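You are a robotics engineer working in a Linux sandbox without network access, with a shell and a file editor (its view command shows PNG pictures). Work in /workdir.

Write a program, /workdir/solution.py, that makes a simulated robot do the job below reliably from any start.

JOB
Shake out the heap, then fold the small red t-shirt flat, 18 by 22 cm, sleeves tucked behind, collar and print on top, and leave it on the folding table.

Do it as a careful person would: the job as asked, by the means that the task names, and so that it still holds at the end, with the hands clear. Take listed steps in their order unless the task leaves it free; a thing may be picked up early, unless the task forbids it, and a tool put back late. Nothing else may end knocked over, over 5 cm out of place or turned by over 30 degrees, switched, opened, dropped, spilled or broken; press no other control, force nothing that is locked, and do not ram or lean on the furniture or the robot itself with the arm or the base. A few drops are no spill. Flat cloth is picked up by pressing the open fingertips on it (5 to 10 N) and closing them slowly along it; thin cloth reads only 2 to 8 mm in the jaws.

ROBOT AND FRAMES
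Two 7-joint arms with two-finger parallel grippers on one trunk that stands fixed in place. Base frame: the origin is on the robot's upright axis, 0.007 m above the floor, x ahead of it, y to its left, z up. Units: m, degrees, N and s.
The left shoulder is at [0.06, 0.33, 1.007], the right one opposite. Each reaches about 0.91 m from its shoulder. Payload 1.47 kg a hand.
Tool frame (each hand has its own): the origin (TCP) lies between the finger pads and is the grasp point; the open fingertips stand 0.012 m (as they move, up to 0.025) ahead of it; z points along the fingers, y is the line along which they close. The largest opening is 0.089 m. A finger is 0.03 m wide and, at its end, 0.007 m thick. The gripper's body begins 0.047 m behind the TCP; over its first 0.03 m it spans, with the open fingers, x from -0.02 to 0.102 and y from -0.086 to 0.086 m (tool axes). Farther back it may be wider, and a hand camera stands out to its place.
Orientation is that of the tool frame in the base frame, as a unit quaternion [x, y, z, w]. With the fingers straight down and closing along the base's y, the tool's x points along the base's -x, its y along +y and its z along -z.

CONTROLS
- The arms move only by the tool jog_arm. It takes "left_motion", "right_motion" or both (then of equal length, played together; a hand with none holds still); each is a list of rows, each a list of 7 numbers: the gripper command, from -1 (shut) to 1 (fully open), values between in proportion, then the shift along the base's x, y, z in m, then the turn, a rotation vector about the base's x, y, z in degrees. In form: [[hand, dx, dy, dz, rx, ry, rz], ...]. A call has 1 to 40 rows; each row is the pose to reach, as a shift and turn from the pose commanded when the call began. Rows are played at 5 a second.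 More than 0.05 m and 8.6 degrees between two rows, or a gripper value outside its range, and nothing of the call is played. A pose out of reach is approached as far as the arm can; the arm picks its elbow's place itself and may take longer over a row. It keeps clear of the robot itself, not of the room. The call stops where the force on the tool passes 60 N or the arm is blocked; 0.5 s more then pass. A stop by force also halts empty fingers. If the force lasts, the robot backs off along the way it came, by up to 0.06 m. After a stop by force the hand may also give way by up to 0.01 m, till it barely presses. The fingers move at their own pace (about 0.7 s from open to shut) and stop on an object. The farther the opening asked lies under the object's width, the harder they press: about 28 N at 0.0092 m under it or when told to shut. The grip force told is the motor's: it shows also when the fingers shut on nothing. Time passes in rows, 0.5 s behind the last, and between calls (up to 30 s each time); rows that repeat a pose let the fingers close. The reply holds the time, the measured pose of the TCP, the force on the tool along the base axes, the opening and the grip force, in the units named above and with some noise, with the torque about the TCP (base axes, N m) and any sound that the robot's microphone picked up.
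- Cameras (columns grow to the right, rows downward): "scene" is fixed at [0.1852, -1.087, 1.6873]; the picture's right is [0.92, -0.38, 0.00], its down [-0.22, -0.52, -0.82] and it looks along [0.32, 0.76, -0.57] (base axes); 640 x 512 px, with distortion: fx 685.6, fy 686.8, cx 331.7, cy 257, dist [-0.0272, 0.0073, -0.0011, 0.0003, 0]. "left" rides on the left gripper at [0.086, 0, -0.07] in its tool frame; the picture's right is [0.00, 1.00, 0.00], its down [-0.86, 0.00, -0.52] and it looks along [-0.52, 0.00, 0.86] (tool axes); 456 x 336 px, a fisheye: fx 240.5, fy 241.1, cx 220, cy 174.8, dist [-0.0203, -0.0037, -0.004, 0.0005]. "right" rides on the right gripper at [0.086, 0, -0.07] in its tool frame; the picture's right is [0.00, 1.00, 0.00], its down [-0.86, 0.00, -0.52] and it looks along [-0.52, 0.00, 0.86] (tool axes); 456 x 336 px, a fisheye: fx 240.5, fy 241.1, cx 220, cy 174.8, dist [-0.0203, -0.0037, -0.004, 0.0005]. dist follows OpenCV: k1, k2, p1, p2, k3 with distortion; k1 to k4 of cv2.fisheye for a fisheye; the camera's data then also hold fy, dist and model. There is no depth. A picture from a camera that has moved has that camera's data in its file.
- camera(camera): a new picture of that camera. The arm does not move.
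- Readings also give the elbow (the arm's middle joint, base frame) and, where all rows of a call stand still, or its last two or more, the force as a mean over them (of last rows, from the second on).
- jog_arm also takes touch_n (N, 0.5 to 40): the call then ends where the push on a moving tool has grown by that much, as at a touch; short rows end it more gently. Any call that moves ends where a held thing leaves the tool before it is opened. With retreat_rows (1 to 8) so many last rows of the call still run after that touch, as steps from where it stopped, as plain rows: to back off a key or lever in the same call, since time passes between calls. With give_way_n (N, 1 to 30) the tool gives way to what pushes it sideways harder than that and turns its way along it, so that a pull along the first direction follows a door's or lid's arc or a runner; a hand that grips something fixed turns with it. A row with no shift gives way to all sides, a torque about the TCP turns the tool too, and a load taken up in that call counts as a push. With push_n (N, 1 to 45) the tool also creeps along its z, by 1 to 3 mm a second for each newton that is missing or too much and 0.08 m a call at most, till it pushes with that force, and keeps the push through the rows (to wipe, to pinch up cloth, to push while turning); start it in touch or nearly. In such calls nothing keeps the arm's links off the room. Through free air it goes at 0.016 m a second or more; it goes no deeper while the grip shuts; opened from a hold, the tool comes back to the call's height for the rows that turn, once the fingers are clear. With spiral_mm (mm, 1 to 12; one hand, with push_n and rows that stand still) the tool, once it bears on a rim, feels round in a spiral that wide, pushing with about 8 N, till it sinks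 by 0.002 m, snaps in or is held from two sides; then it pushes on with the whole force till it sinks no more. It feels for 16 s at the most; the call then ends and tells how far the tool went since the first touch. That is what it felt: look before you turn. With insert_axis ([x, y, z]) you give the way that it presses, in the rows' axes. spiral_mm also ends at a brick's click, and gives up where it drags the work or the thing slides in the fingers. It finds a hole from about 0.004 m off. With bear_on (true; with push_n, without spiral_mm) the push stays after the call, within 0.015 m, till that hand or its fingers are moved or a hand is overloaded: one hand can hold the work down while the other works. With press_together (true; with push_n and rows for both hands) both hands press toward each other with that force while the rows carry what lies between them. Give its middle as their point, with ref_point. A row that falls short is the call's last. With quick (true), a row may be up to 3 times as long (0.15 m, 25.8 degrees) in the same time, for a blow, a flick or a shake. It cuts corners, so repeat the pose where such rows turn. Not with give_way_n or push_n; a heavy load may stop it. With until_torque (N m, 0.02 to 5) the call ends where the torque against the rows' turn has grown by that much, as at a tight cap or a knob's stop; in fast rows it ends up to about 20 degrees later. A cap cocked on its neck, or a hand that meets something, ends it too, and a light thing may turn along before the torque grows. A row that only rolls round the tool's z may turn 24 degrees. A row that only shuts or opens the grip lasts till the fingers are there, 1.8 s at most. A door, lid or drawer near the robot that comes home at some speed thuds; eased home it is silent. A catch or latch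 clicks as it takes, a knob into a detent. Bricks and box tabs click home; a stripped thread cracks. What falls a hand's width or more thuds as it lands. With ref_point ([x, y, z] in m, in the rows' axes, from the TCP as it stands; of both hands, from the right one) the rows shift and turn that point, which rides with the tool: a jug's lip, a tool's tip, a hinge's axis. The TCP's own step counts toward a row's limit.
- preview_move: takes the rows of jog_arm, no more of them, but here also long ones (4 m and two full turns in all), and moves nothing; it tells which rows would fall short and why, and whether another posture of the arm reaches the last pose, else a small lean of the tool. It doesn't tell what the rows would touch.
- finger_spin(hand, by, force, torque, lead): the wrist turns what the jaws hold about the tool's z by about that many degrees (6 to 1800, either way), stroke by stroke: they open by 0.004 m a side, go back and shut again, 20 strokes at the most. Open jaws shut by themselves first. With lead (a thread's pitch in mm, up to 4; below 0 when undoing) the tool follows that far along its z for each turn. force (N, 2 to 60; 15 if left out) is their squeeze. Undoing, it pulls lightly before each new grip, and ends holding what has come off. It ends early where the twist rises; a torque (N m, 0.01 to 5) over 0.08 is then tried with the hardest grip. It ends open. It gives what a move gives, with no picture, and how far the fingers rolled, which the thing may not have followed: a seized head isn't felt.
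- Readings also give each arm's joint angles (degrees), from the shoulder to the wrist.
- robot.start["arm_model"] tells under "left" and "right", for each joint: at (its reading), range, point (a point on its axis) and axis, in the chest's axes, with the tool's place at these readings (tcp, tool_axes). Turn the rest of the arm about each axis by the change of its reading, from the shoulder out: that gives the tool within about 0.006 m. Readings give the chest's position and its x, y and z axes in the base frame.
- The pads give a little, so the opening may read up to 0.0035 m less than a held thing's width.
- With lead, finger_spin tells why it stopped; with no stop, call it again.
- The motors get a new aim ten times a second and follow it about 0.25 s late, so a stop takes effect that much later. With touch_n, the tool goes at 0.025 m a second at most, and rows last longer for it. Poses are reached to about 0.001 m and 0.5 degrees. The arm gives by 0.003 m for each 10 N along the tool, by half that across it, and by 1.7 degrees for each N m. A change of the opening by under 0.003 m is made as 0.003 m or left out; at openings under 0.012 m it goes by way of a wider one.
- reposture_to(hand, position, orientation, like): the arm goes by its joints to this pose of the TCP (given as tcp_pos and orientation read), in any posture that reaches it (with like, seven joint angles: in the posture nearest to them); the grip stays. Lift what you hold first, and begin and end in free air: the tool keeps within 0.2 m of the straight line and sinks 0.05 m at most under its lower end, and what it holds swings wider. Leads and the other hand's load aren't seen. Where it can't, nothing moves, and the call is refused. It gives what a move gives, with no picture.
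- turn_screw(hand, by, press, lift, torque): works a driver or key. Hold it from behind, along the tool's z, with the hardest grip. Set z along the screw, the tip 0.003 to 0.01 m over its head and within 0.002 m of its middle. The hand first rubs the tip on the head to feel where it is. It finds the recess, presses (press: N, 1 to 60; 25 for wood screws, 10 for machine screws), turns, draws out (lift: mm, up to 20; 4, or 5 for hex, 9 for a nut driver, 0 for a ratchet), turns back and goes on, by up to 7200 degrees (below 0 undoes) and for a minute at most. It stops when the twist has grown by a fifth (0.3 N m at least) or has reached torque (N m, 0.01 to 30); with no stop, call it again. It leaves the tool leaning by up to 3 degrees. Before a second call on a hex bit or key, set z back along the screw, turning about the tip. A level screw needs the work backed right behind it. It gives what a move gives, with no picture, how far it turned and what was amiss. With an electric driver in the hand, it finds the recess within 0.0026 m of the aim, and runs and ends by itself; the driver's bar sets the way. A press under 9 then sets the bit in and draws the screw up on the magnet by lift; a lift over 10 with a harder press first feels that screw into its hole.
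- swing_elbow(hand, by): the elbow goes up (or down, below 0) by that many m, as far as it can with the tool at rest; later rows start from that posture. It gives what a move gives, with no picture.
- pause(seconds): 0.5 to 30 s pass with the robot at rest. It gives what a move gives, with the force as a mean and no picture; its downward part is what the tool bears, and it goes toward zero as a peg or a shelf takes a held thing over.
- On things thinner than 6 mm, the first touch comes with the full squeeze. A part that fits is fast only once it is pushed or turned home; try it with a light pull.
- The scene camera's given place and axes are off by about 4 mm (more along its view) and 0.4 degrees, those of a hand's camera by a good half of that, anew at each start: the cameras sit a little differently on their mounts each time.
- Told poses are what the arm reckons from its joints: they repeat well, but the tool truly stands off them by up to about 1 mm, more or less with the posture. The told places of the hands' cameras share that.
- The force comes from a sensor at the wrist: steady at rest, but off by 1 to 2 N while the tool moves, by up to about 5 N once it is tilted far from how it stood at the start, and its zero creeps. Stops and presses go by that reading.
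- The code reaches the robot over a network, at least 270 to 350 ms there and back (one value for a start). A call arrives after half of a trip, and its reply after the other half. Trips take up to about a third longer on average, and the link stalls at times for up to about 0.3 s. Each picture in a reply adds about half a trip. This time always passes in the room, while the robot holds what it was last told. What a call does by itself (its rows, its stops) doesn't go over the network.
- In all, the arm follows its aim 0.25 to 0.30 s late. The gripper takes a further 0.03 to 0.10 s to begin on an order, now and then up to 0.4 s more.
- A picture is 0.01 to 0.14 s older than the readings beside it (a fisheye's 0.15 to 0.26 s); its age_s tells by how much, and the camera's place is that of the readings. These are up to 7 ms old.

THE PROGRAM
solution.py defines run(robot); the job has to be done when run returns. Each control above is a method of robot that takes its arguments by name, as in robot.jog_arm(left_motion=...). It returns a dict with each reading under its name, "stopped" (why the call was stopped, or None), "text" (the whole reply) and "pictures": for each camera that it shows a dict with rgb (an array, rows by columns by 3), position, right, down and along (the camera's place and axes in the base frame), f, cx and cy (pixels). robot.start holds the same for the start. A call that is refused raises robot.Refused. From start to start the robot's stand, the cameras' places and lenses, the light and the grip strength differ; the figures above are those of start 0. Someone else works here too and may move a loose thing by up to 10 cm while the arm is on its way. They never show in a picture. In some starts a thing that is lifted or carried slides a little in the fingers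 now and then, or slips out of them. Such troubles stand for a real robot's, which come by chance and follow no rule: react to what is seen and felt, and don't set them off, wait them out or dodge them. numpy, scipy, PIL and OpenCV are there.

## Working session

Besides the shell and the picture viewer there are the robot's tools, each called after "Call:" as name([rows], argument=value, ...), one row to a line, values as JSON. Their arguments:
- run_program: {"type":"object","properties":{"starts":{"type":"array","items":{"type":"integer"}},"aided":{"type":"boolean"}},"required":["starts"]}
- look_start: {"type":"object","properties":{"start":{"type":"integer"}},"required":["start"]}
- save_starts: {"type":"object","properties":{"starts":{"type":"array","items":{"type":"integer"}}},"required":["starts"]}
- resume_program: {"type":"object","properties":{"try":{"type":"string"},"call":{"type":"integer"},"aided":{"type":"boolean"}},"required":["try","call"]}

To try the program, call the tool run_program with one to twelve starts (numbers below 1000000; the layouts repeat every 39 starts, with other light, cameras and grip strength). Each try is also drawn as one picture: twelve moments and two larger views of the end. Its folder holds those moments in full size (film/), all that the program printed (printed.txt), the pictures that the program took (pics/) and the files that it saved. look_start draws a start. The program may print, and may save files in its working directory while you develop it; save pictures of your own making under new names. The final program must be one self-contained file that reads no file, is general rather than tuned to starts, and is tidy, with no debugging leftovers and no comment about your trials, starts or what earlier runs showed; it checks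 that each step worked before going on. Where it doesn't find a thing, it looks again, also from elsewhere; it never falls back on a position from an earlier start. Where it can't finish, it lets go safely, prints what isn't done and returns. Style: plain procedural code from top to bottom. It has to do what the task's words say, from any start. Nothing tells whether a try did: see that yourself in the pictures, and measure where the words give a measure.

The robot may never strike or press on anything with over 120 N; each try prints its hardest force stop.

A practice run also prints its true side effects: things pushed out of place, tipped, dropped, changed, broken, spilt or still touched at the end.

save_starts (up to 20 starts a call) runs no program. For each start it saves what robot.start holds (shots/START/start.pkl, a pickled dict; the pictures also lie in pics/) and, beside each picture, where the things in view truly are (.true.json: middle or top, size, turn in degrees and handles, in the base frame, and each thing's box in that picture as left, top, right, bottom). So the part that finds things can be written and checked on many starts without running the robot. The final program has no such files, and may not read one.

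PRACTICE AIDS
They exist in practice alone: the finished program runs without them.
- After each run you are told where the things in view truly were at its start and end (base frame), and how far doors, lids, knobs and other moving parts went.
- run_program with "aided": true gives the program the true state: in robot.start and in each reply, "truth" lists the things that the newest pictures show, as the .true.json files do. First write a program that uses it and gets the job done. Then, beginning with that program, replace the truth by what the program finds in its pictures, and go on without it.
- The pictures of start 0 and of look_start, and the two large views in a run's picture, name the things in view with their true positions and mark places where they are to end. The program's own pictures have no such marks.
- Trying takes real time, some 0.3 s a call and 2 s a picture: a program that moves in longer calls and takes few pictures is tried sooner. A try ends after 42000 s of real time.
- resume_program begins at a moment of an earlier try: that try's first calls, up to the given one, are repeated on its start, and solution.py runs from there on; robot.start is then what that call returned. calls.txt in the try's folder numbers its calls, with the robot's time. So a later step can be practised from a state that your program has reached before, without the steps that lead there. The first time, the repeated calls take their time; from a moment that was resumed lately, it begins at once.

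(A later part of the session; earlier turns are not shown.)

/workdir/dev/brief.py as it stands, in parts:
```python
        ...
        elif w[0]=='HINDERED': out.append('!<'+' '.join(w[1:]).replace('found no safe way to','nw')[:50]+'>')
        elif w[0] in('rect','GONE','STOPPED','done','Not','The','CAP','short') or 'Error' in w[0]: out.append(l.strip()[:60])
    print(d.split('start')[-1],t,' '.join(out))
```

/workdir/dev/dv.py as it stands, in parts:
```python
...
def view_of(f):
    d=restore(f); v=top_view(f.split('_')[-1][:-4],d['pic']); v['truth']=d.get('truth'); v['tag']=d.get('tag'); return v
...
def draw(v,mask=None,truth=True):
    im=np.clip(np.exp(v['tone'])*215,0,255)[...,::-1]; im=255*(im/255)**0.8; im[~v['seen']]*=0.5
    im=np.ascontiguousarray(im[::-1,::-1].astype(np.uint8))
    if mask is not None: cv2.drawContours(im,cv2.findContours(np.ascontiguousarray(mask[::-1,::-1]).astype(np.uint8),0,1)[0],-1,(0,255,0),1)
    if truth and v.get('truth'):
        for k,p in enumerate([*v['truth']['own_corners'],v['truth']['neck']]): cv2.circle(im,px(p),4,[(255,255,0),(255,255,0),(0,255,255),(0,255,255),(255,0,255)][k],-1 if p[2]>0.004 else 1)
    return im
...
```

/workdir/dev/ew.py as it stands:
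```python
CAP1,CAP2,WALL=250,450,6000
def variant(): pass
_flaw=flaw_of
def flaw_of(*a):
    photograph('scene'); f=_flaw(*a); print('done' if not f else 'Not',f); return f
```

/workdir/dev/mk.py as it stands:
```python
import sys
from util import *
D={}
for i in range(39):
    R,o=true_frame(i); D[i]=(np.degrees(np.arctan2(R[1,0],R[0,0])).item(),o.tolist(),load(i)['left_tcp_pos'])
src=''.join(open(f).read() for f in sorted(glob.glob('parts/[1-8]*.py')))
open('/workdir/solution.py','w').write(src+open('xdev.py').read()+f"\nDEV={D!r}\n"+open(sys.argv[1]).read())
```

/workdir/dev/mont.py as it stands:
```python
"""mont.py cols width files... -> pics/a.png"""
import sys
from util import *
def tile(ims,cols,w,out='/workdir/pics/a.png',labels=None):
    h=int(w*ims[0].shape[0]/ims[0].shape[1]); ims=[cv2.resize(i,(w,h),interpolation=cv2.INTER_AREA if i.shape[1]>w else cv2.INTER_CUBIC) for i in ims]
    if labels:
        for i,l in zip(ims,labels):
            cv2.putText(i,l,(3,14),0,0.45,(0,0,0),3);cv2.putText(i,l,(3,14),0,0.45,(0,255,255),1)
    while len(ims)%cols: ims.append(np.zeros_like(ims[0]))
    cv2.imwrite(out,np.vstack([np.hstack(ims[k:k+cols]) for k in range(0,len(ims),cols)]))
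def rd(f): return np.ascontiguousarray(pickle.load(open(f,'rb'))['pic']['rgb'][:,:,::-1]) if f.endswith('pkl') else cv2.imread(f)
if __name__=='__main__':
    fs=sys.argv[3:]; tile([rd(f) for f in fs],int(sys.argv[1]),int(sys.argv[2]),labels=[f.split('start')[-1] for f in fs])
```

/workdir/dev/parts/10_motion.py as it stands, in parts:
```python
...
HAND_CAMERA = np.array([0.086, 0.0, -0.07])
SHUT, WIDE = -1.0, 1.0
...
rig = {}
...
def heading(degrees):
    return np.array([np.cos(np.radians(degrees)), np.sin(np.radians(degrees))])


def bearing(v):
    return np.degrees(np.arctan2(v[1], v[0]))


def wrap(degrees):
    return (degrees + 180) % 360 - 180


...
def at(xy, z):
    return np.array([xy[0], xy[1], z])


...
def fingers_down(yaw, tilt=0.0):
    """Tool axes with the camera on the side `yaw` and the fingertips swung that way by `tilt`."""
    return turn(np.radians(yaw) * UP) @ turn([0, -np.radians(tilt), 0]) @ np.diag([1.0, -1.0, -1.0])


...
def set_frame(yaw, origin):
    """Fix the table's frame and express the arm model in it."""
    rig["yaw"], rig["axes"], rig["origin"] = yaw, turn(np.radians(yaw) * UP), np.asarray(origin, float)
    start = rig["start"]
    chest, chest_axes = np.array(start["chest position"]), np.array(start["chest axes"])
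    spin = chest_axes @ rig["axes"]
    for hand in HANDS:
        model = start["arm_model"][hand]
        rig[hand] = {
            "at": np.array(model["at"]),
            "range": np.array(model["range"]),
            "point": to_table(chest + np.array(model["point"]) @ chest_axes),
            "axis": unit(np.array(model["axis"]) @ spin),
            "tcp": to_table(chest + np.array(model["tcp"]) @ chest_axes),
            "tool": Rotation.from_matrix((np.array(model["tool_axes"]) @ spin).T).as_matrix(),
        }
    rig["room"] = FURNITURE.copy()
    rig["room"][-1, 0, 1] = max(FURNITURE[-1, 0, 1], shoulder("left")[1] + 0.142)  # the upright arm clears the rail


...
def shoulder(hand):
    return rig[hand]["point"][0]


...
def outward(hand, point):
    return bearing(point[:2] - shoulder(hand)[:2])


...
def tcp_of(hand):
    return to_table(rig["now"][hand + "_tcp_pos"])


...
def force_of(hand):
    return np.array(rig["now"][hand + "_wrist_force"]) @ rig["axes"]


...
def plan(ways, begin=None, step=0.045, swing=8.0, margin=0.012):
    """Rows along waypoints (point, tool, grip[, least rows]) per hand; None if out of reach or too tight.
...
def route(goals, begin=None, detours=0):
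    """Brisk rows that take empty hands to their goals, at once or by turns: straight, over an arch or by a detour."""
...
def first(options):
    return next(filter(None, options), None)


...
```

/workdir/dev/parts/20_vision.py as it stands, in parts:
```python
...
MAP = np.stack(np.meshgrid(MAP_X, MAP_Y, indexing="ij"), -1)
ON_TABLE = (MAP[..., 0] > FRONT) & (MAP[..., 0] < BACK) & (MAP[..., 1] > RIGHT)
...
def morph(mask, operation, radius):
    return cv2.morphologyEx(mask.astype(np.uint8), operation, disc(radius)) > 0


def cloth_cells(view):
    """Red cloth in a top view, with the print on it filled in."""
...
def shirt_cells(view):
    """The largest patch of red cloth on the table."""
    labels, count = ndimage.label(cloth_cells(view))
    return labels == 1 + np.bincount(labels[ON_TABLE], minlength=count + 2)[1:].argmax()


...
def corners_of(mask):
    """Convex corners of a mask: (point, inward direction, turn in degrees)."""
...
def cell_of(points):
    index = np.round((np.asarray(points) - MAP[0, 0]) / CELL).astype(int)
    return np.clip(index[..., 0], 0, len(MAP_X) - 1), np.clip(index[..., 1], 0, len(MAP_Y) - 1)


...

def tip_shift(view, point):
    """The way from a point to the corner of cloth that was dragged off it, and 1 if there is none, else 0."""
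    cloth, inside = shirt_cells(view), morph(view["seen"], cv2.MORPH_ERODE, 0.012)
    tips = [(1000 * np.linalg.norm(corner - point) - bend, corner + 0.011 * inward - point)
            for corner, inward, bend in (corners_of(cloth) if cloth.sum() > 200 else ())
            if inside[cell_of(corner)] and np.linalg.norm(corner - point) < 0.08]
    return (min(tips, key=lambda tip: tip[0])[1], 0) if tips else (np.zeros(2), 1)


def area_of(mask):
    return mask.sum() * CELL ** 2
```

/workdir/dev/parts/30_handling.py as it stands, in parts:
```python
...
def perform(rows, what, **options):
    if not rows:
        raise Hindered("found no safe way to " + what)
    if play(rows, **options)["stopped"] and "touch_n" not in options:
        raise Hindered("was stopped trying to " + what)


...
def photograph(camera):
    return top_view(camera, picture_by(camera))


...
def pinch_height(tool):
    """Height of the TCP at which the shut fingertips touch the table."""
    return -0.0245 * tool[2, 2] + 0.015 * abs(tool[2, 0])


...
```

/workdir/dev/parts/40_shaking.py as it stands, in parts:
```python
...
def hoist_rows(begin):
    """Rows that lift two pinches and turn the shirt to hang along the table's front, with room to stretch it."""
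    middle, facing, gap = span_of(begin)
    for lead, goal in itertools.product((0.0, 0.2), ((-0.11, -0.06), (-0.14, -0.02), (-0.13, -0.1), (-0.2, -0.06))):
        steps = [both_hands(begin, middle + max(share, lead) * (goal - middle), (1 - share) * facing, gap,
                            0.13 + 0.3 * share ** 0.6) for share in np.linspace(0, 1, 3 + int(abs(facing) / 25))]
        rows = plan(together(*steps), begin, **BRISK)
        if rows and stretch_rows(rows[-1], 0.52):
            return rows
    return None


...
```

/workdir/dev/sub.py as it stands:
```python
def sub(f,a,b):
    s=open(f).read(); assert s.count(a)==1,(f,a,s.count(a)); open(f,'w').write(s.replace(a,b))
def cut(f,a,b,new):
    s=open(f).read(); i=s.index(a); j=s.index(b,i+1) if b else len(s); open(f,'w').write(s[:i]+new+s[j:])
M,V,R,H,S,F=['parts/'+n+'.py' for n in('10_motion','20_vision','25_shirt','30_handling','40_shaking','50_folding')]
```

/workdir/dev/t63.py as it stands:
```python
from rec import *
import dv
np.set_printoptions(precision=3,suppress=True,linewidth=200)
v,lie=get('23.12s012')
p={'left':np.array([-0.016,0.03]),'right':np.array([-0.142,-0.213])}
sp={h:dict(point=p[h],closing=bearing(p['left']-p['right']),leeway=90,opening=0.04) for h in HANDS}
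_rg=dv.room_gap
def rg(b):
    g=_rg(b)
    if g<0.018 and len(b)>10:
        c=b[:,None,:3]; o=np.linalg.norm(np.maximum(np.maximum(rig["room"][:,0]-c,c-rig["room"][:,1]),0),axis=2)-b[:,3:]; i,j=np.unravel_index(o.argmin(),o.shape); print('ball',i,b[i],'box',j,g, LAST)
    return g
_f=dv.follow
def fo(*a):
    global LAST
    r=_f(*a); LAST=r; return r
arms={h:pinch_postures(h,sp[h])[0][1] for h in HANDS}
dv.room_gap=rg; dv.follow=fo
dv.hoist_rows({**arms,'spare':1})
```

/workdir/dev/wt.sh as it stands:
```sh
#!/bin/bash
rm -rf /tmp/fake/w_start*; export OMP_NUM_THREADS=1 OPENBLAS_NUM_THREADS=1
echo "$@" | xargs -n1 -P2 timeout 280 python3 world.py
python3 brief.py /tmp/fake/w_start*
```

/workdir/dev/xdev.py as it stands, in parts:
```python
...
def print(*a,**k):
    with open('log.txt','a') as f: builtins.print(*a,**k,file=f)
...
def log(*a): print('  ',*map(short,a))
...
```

```bash
cd /workdir/dev; python3 - <<'E'
from sub import *
sub(M,'shoulder("left")[1] + 0.142)','shoulder("left")[1] + 0.149)')
sub(S,'''    for lead, goal in itertools.product((0.0, 0.2), ((-0.11, -0.06), (-0.14, -0.02), (-0.13, -0.1), (-0.2, -0.06))):
''','''    goals = (-0.11, -0.06), (-0.14, -0.02), (-0.13, -0.1), (-0.2, -0.06), (-0.08, -0.14)
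    for lead, goal in itertools.product((0.0, 0.2), goals):
''')
E
sed -n 1,13p t51.py > t63.py; python3 t63.py | tail -5; python3 mk.py ew.py && time ./wt.sh 0 3 51 69 12 30 29 11
```

```text
hoist_rows True
route True
descent True
hoist_rows True
True
0 210s |.18 1s |.18 1s |.43 ?? |.74 HlTl* |.92 |.92 HlHr* |.92 HlHr |.92 Fr |.73 Fr |.52 . . SW |.52 S.010 |.28 rect 0.195 0.217 0.989 81.920 done None The shirt is shaken out and folded, and lies on the table wi
3 248s |.16 1s |.21 1s |.39 -??s !<found the shirt moved (left room [0.012, 0.179, 0.> |.25 1s |.38 ??s !<found the shirt moved (left room [-0.014, 0.161, 0> |.25 1s |.33 ??s |.71 HrTr* |.86 |.86 Fl |.67 Fl |.48 . . SW |.48 . S.010 |.26 rect 0.187 0.208 0.996 77.720 done None The shirt is shaken out and folded, and lies on the table wi
11 140s |.2 1s |.43 TlNl |.87 TlHl* |.87 Fr |.69 Fr |.48 . . . . SW |.48 S.010 |.25 rect 0.188 0.204 0.986 77.320 done None The shirt is shaken out and folded, and lies on the table wi
12 143s |.22 1s |.43 Hl?l |.69 HlHr* |.88 Fr |.7 Fr |.5 . . SW |.5 S.010 |.26 rect 0.192 0.208 0.988 78.160 done None The shirt is shaken out and folded, and lies on the table wi
29 262s |.17 1s |.43 ??s |.61 HrTr* |.86 HrHl* |.86 -HrHls |.86 -HlTls |.86 HlHr* |.86 Fr |.67 Fr |.48 . . . . SW |.48 . . . . . S.233 |.34 rect 0.188 0.281 0.987 25.760 Not the print is not on top !<the print is not on top (right room [-0.0, 0.175, > |.34 CAP
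30 236s |.18 1s |.38 ?? |.7 HrTr* |.87 HrHl* |.88 -HrHl |.88 -HlTl |.88 |.88 HlHr* |.88 Fr |.7 Fr |.5 . . SW |.5 S.010 |.26 rect 0.191 0.207 0.986 78.160 done None The shirt is shaken out and folded, and lies on the table wi
51 192s |.22 1s |.42 ?? |.73 TlTr* |.78 |.78 -TlHl |.95 |.95 HlHr |.95 Fr |.75 Fr |.53 . . . . . . . . . . SW |.53 S.010 |.28 rect 0.197 0.221 0.989 84.000 done None The shirt is shaken out and folded, and lies on the table wi
69 171s |.2 1s |.45 ?? short landing 0.011 |.73 HlTl* |.95 |.95 HlHr* |.95 Fr |.75 Fr |.53 . . . . . . . . . . SW |.53 S.010 |.29 rect 0.194 0.226 0.985 84.120 done None The shirt is shaken out and folded, and lies on the table wi
real	1m28.088s
user	2m36.939s
sys	0m2.457s
```

```bash
cd /workdir/dev; grep -n -B6 "HINDERED" /tmp/fake/w_start3/log.txt | cut -c1-150 | head -20; ls /tmp/fake/w_start3 | head -20; cat > t63.py <<'E'
from dv import *
ims=[]
for f in sys.argv[1:]:
    v=view_of(f); c=shirt_cells(v); print(c.sum(),[(a.round(2),round(b)) for a,_,b in corners_of(c)] if c.sum()>20 else 0); ims.append(draw(v,c))
tile(ims,2,560)
E
python3 t63.py ../runs/023_start17/s054_near* /tmp/fake/w_start3/s007*
```

```text
19-   lie 0.236 False down 104.865 [0.071, -0.256] 1.002 area 0.058
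20-   pair -1.719 [-0.132, 0.148] [-0.07, -0.277] None 
21-   pair -1.502 [0.044, 0.159] [-0.07, -0.277] None 
22-   shift [0.0, -0.002] 0.006
23-59s/5 pinch l[0.044, 0.157, 0.045]w3.0
24-64s/6 pinch l[0.033, 0.005, 0.11]w3.0
25:   HINDERED found the shirt moved (left room [0.012, 0.179, 0.179])
--
37-== s010 91s 0.38 -0.845
38-   lie 0.361 False up 123.706 [0.039, -0.24] 0.987 area 0.056
39-   pair -1.497 [0.037, 0.143] [-0.071, -0.293] None 
40-   shift [0.0, -0.002] 0.016
41-98s/7 pinch l[0.037, 0.141, 0.045]w3.0
42-102s/8 pinch l[0.031, -0.012, 0.11]w3.0
43:   HINDERED found the shirt moved (left room [-0.014, 0.161, 0.179])
jogs.pk
log.txt
s001_top_left.pkl
s002_near_left.pkl
s003_top_left.pkl
s004_near_left.pkl
s005_top_left.pkl
s006_near_left.pkl
s007_near_right.pkl
s008_top_left.pkl
s009_near_left.pkl
s010_top_left.pkl
s011_near_left.pkl
s012_near_right.pkl
s013_top_left.pkl
s014_near_left.pkl
s015_top_left.pkl
s016_near_left.pkl
s017_near_right.pkl
s018_scene_scene.pkl
3072 [(array([-0.06, -0.12]), 90), (array([ 0.03, -0.13]), 83), (array([-0.02,  0.07]), 113), (array([-0.06,  0.02]), 58)]
2235 [(array([-0.06, -0.1 ]), 52), (array([-0.02, -0.15]), 120), (array([0.02, 0.01]), 85), (array([-0.06,  0.03]), 124)]
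```

View /workdir/pics/a.png

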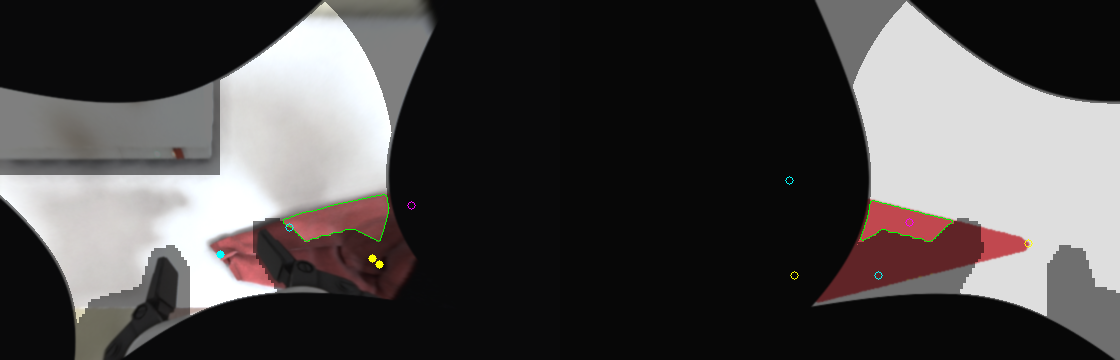

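```bash
cd /workdir/dev; python3 - <<'E'
from sub import *
cut(V,'def tip_shift','def area_of','''def tip_shift(view, point):
    """The way from a point to the corner of cloth that was dragged off it, and 1 if there is none, else 0."""
    labels, inside = ndimage.label(cloth_cells(view))[0], morph(view["seen"], cv2.MORPH_ERODE, 0.012)
    tips = [(1000 * np.linalg.norm(corner - point) - bend, corner + 0.011 * inward - point)
            for label in np.flatnonzero(np.bincount(labels[ON_TABLE]) > 150)[1:]
            for corner, inward, bend in corners_of(labels == label)
            if inside[cell_of(corner)] and np.linalg.norm(corner - point) < 0.08]
    return (min(tips, key=lambda tip: tip[0])[1], 0) if tips else (np.zeros(2), 1)


''')
E
python3 mk.py ew.py && ./wt.sh 3 10; cat packs.py; python3 packs.py 6 300 ../runs/023_start*
```

```text
3 192s |.16 1s |.21 1s |.39 -??s |.67 ClTr* |.63 HrTr* |.86 |.86 Fl |.67 Fl |.48 . . SW |.48 . S.010 |.25 rect 0.187 0.208 0.988 77.240 done None The shirt is shaken out and folded, and lies on the table wi
10 158s |.18 1s |.21 1s |.43 ?? |.78 HrTr* |.96 |.96 Fl |.76 Fl |.53 . . SW |.53 . S.010 |.29 rect 0.195 0.229 0.914 58.000 done None The shirt is shaken out and folded, and lies on the table wi
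"""packs.py cols width run... : strip before S and packet after"""
from dv import *
import re
ims=[];lab=[]
for d in sys.argv[3:]:
    seq=[]
    for l in open(d+'/log.txt'):
        if l.startswith('=='): seq.append(l.split()[1])
        if l.strip().startswith('rect'):
            for s in seq[-2:]:
                f=glob.glob(f'{d}/{s}_top_*')[0]; v=view_of(f); p=v['picture']
                c=MAP[shirt_cells(v)].mean(0); h=0.25 if s!=seq[-1] else 0.15
                g=np.linspace(h,-h,400); P=np.stack(np.meshgrid(c[0]+g,c[1]+g,indexing='ij'),-1)
                rgb,_=sample(p,np.dstack([P,np.full(P.shape[:2],0.004)])@rig['axes'].T+rig['origin'])
                ims.append(np.ascontiguousarray(rgb[...,::-1])); lab.append(d.split('start')[-1]+s+(' '+' '.join(l.split()[1:3]) if s==seq[-1] else ''))
tile(ims,int(sys.argv[1]),int(sys.argv[2]),labels=lab)
```

View /workdir/pics/a.png

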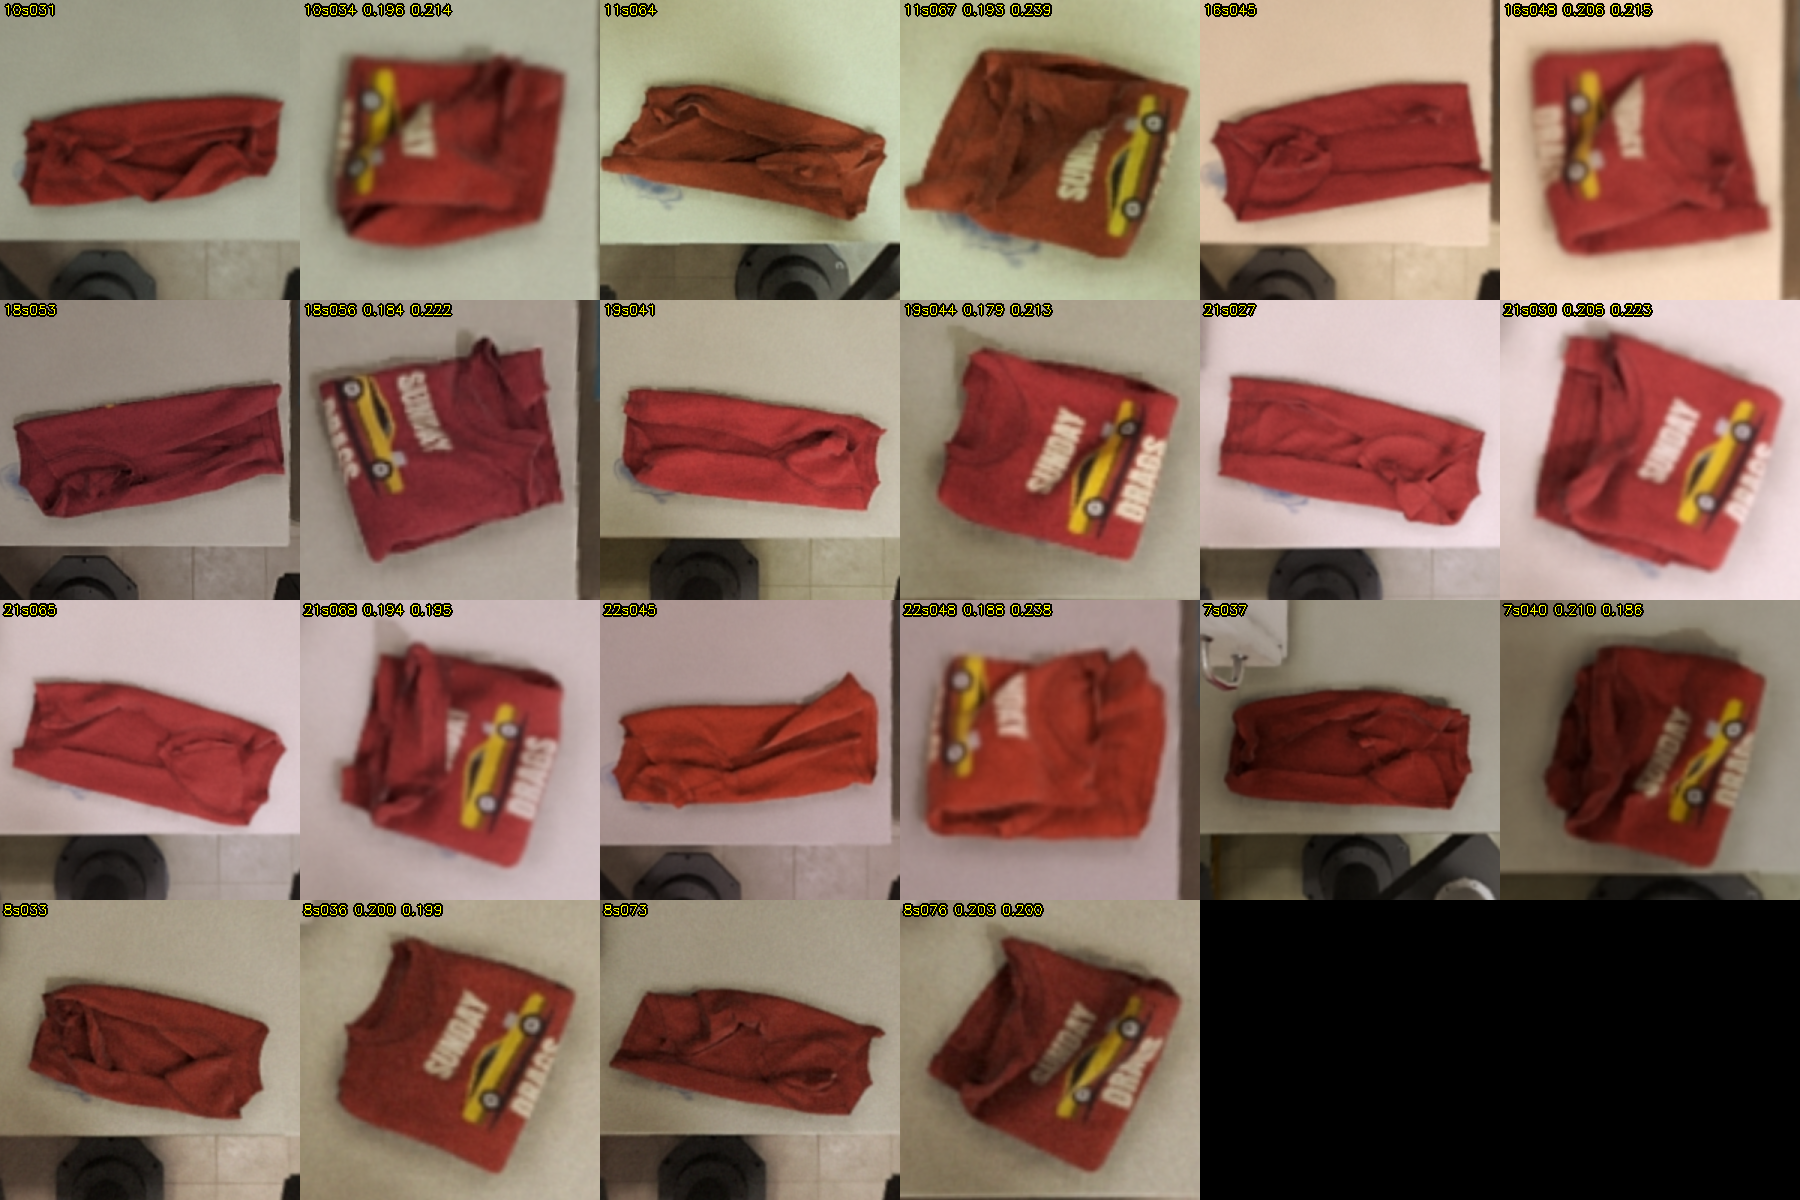

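```bash
cd /workdir; head -5 runs/023_start21/calls.txt | cut -c1-200; for s in 21 10 8 7 11; do echo start $s; grep -E "^==|strip|rect|goal" runs/023_start$s/log.txt | grep -B1 -A2 -E "strip" | cut -c1-120 | head -9; done; cat runs/023_start21/printed.txt | head; ls runs | grep -v _start | head
```

```text
1 3.2 s jog_arm
2 6.6 s jog_arm
3 8.8 s jog_arm
4 10.5 s jog_arm
5 12.4 s jog_arm
start 21
== s024 250s 0.52 0.035
   strip 0.189 0.444 {hem:[-0.177, -0.085] size:1.000 angle:-11.221}
   goal {hem:[-0.017, 0.143] angle:-100.000 size:1.000}
== s027 279s 0.51 0.035
   strip 0.184 0.442 {hem:[0.011, 0.159] size:1.000 angle:-102.701}
== s030 305s 0.28 0.049
   rect 0.205 0.223 0.877 44.200
--
== s062 636s 0.48 0.033
start 10
== s028 289s 0.45 0.042
   strip 0.166 0.437 {hem:[-0.193, -0.081] size:1.000 angle:354.613}
   goal {hem:[-0.017, -0.294] angle:100.000 size:1.000}
== s031 311s 0.44 0.045
   strip 0.166 0.439 {hem:[-0.019, -0.295] size:1.000 angle:96.653}
== s034 342s 0.25 0.056
   rect 0.196 0.214 0.838 21.280
start 8
== s030 292s 0.46 0.039
   strip 0.189 0.394 {hem:[-0.166, -0.075] size:1.000 angle:1.938}
   goal {hem:[-0.017, 0.162] angle:-100.000 size:1.000}
== s033 316s 0.45 0.042
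   strip 0.189 0.386 {hem:[-0.007, 0.174] size:1.000 angle:-101.176}
== s036 346s 0.26 0.038
   rect 0.200 0.199 0.862 46.440
--
== s070 658s 0.48 0.049
start 7
== s034 326s 0.48 0.04
   strip 0.193 0.408 {hem:[-0.218, -0.102] size:1.000 angle:-4.293}
   goal {hem:[-0.085, 0.334] angle:-90.000 size:1.000}
== s037 362s 0.47 0.039
   strip 0.191 0.406 {hem:[-0.05, 0.332] size:1.000 angle:-91.600}
== s040 394s 0.25 0.058
   rect 0.210 0.186 0.860 27.360
start 11
== s061 647s 0.49 0.039
   strip 0.188 0.443 {hem:[-0.187, -0.095] size:1.000 angle:363.015}
   goal {hem:[-0.017, 0.114] angle:-100.000 size:1.000}
== s064 680s 0.45 0.044
   strip 0.175 0.459 {hem:[-0.002, 0.122] size:1.000 angle:-100.131}
== s067 712s 0.28 0.048
   rect 0.193 0.239 0.845 29.680
```

```bash
cd /workdir/dev; cat > xexp.py <<'E'

def close_look(c,dy=0.0,z=0.30):
    near=rig['near']
    def poses():
        for dx,yaw in itertools.product((0,-0.04,0.04),(0,-30,30)):
            tool=fingers_down(yaw,39-np.degrees(np.arctan2(0.15+dx,z)))
            yield at(c+[dx,dy],z)-tool@HAND_CAMERA,tool,WIDE
    rows=first(route({near:p}) for p in poses()); perform(rows and rows+2*rows[-1:],'look closely',quick=True)
    v=photograph(near); t=rig['truth']; print(f"  close s{rig['n']:03d} {rig['now']['t']:.0f}s",t and round(t.get('top_z',0)-rig['origin'][2],3)); return {**v,'shirt':shirt_cells(v)}
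def rake(c,way,h,a=-0.03,b=0.15,tilts=(0,15,-15,30)):
    near=rig['near']
    for tilt,flip in itertools.product(tilts,sorted((0,180),key=lambda f:abs(wrap(bearing(way)+f-outward(near,c))))):
        tool=fingers_down(bearing(way)+flip,tilt); z=pinch_height(tool)-0.0125*abs(tool[2,2])+h
        r=route({near:(at(c+a*way,0.11),tool,WIDE)})
        s=r and plan({near:[(at(c+a*way,z),None,None),(at(c+b*way,z),None,None),(at(c+b*way,0.11),None,None)]},r[-1],step=0.025,margin=0.004)
        if s: perform(r,'rake',quick=True); perform(s,'rake'); log('rake',h,tilt,flip); return
    log('no rake',rig['why'])
def pat(c,way,ats):
    near=rig['near']
    for tilt,flip in itertools.product((0,15,-15,30),sorted((0,180),key=lambda f:abs(wrap(bearing(way)+f-outward(near,c))))):
        tool=fingers_down(bearing(way)+flip,tilt); z=pinch_height(tool)-0.0125*abs(tool[2,2])
        r=route({near:(at(c+ats[0]*way,0.08),tool,WIDE)})
        if r:
            perform(r,'pat',quick=True)
            for a in ats:
                perform(plan({near:[(at(c+a*way,0.08),None,None),(at(c+a*way,z+0.03),None,None)]},margin=0.004),'pat')
                perform(plan({near:[(at(c+a*way,z),None,None)]},step=0.005,margin=-1),'pat',touch_n=4); log('pat',a,tcp_of(near)[2]-z,force_of(near))
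                perform(plan({near:[(at(c+a*way,0.08),None,None)]},margin=-1),'pat')
            return
E
cat > e18.py <<'E'
CAP1,CAP2,WALL=1500,1700,7000
def variant(): pass
_flaw=flaw_of
def flaw_of(view,lie,slack):
    photograph('scene'); f=_flaw(view,lie,slack); print('done' if not f else 'Not',f)
    c=MAP[view['shirt']].mean(0); way=-heading(lie['angle'])
    try:
        close_look(c,-0.05); close_look(c,0.05)
        rake(c,way,0.028); close_look(c)
        rake(c,way,0.018); close_look(c)
        pat(c,way,(-0.08,0.07)); close_look(c)
    except Hindered as e: log('exp',*str(e).split(),rig['why'])
    return f or 'again'
_let=let_go
def let_go(hands,strokes=None):
    if len(hands)==2 and rig.get('memo') and rig['memo']['drags']: photograph('scene')
    return _let(hands,strokes)
E
python3 - <<'E'
from sub import *
sub('mk.py',"open('xdev.py').read()","open('xdev.py').read()+open('xexp.py').read()")
sub('brief.py',"w[0] in('rect',","w[0] in('exp','no','rect',")
E
sed 's/^CAP1.*/CAP1,CAP2,WALL=220,450,6000/' e18.py > ew2.py; python3 mk.py ew2.py && ./wt.sh 10 12 7 11; grep -hE "close|rake|pat" /tmp/fake/w_start*/log.txt | paste - - - - - - - - -
```

```text
7 228s |.21 1s |.37 -?? |.66 NlTr* |.9 |.9 --NlHl |.78 HlHr |.92 Fr |.73 Fr |.52 . . . . SW |.52 . . . S.190 |.35 rect 0.196 0.272 0.979 45.920 Not the fold is uneven or off size, 20 by 27 cm !<the fold is uneven or off size, 20 by 27 cm (right> |.35 CAP
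10 228s |.18 1s |.21 1s |.43 ?? |.78 HrTr* |.96 |.96 Fl |.76 Fl |.53 . . SW |.53 . S.010 |.29 rect 0.195 0.229 0.914 58.000 done None !<again (arms [-0.147, -0.019, 0.16])> |.29 1s |.24 1s |.43 CAP
11 231s |.2 1s |.43 TlNl |.87 TlHl* |.87 Fr |.69 Fr |.48 . . . . SW |.48 S.010 |.25 rect 0.188 0.204 0.986 77.320 done None !<again (arms [0.018, -0.262, 0.058])> |.25 1s |.2 1s |.39 ?? |.67 CAP
12 238s |.22 1s |.43 Hl?l |.69 HlHr* |.88 Fr |.7 Fr |.5 . . SW |.5 S.010 |.26 rect 0.192 0.208 0.988 78.160 done None !<again (right room [-0.034, 0.167, 0.131])> |.26 1s |.39 ?? |.67 HlTl* |.88 CAP
  close s026 160s -0.861	  close s027 162s -0.861	   rake 0.028 0 180	  close s028 169s -0.861	   rake 0.018 0 180	  close s029 177s -0.861	   pat -0.080 0.017 [0.0, 0.0, 0.0]	   pat 0.070 0.017 [0.0, 0.0, 0.0]	  close s030 192s -0.861
  close s023 142s -0.844	  close s024 143s -0.844	   rake 0.028 0 180	  close s025 151s -0.844	   rake 0.018 0 180	  close s026 159s -0.844	   pat -0.080 0.017 [0.0, 0.0, 0.0]	   pat 0.070 0.017 [0.0, 0.0, 0.0]	  close s027 173s -0.844
  close s023 145s -0.859	  close s024 146s -0.859	   rake 0.028 15 0	  close s025 154s -0.859	   rake 0.018 15 0	  close s026 163s -0.859	   pat -0.080 0.017 [0.0, 0.0, 0.0]	   pat 0.070 0.017 [0.0, 0.0, 0.0]	  close s027 177s -0.859
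  close s032 194s -0.859	  close s033 196s -0.859	   rake 0.028 0 0	  close s034 203s -0.859	   rake 0.018 0 0	  close s035 211s -0.859	   pat -0.080 0.017 [0.0, 0.0, 0.0]	   pat 0.070 0.017 [0.0, 0.0, 0.0]	  close s036 226s -0.859
```

```bash
cd /workdir/dev; python3 mk.py e18.py; cp -r parts parts_v6
```

```text
(no output)
```

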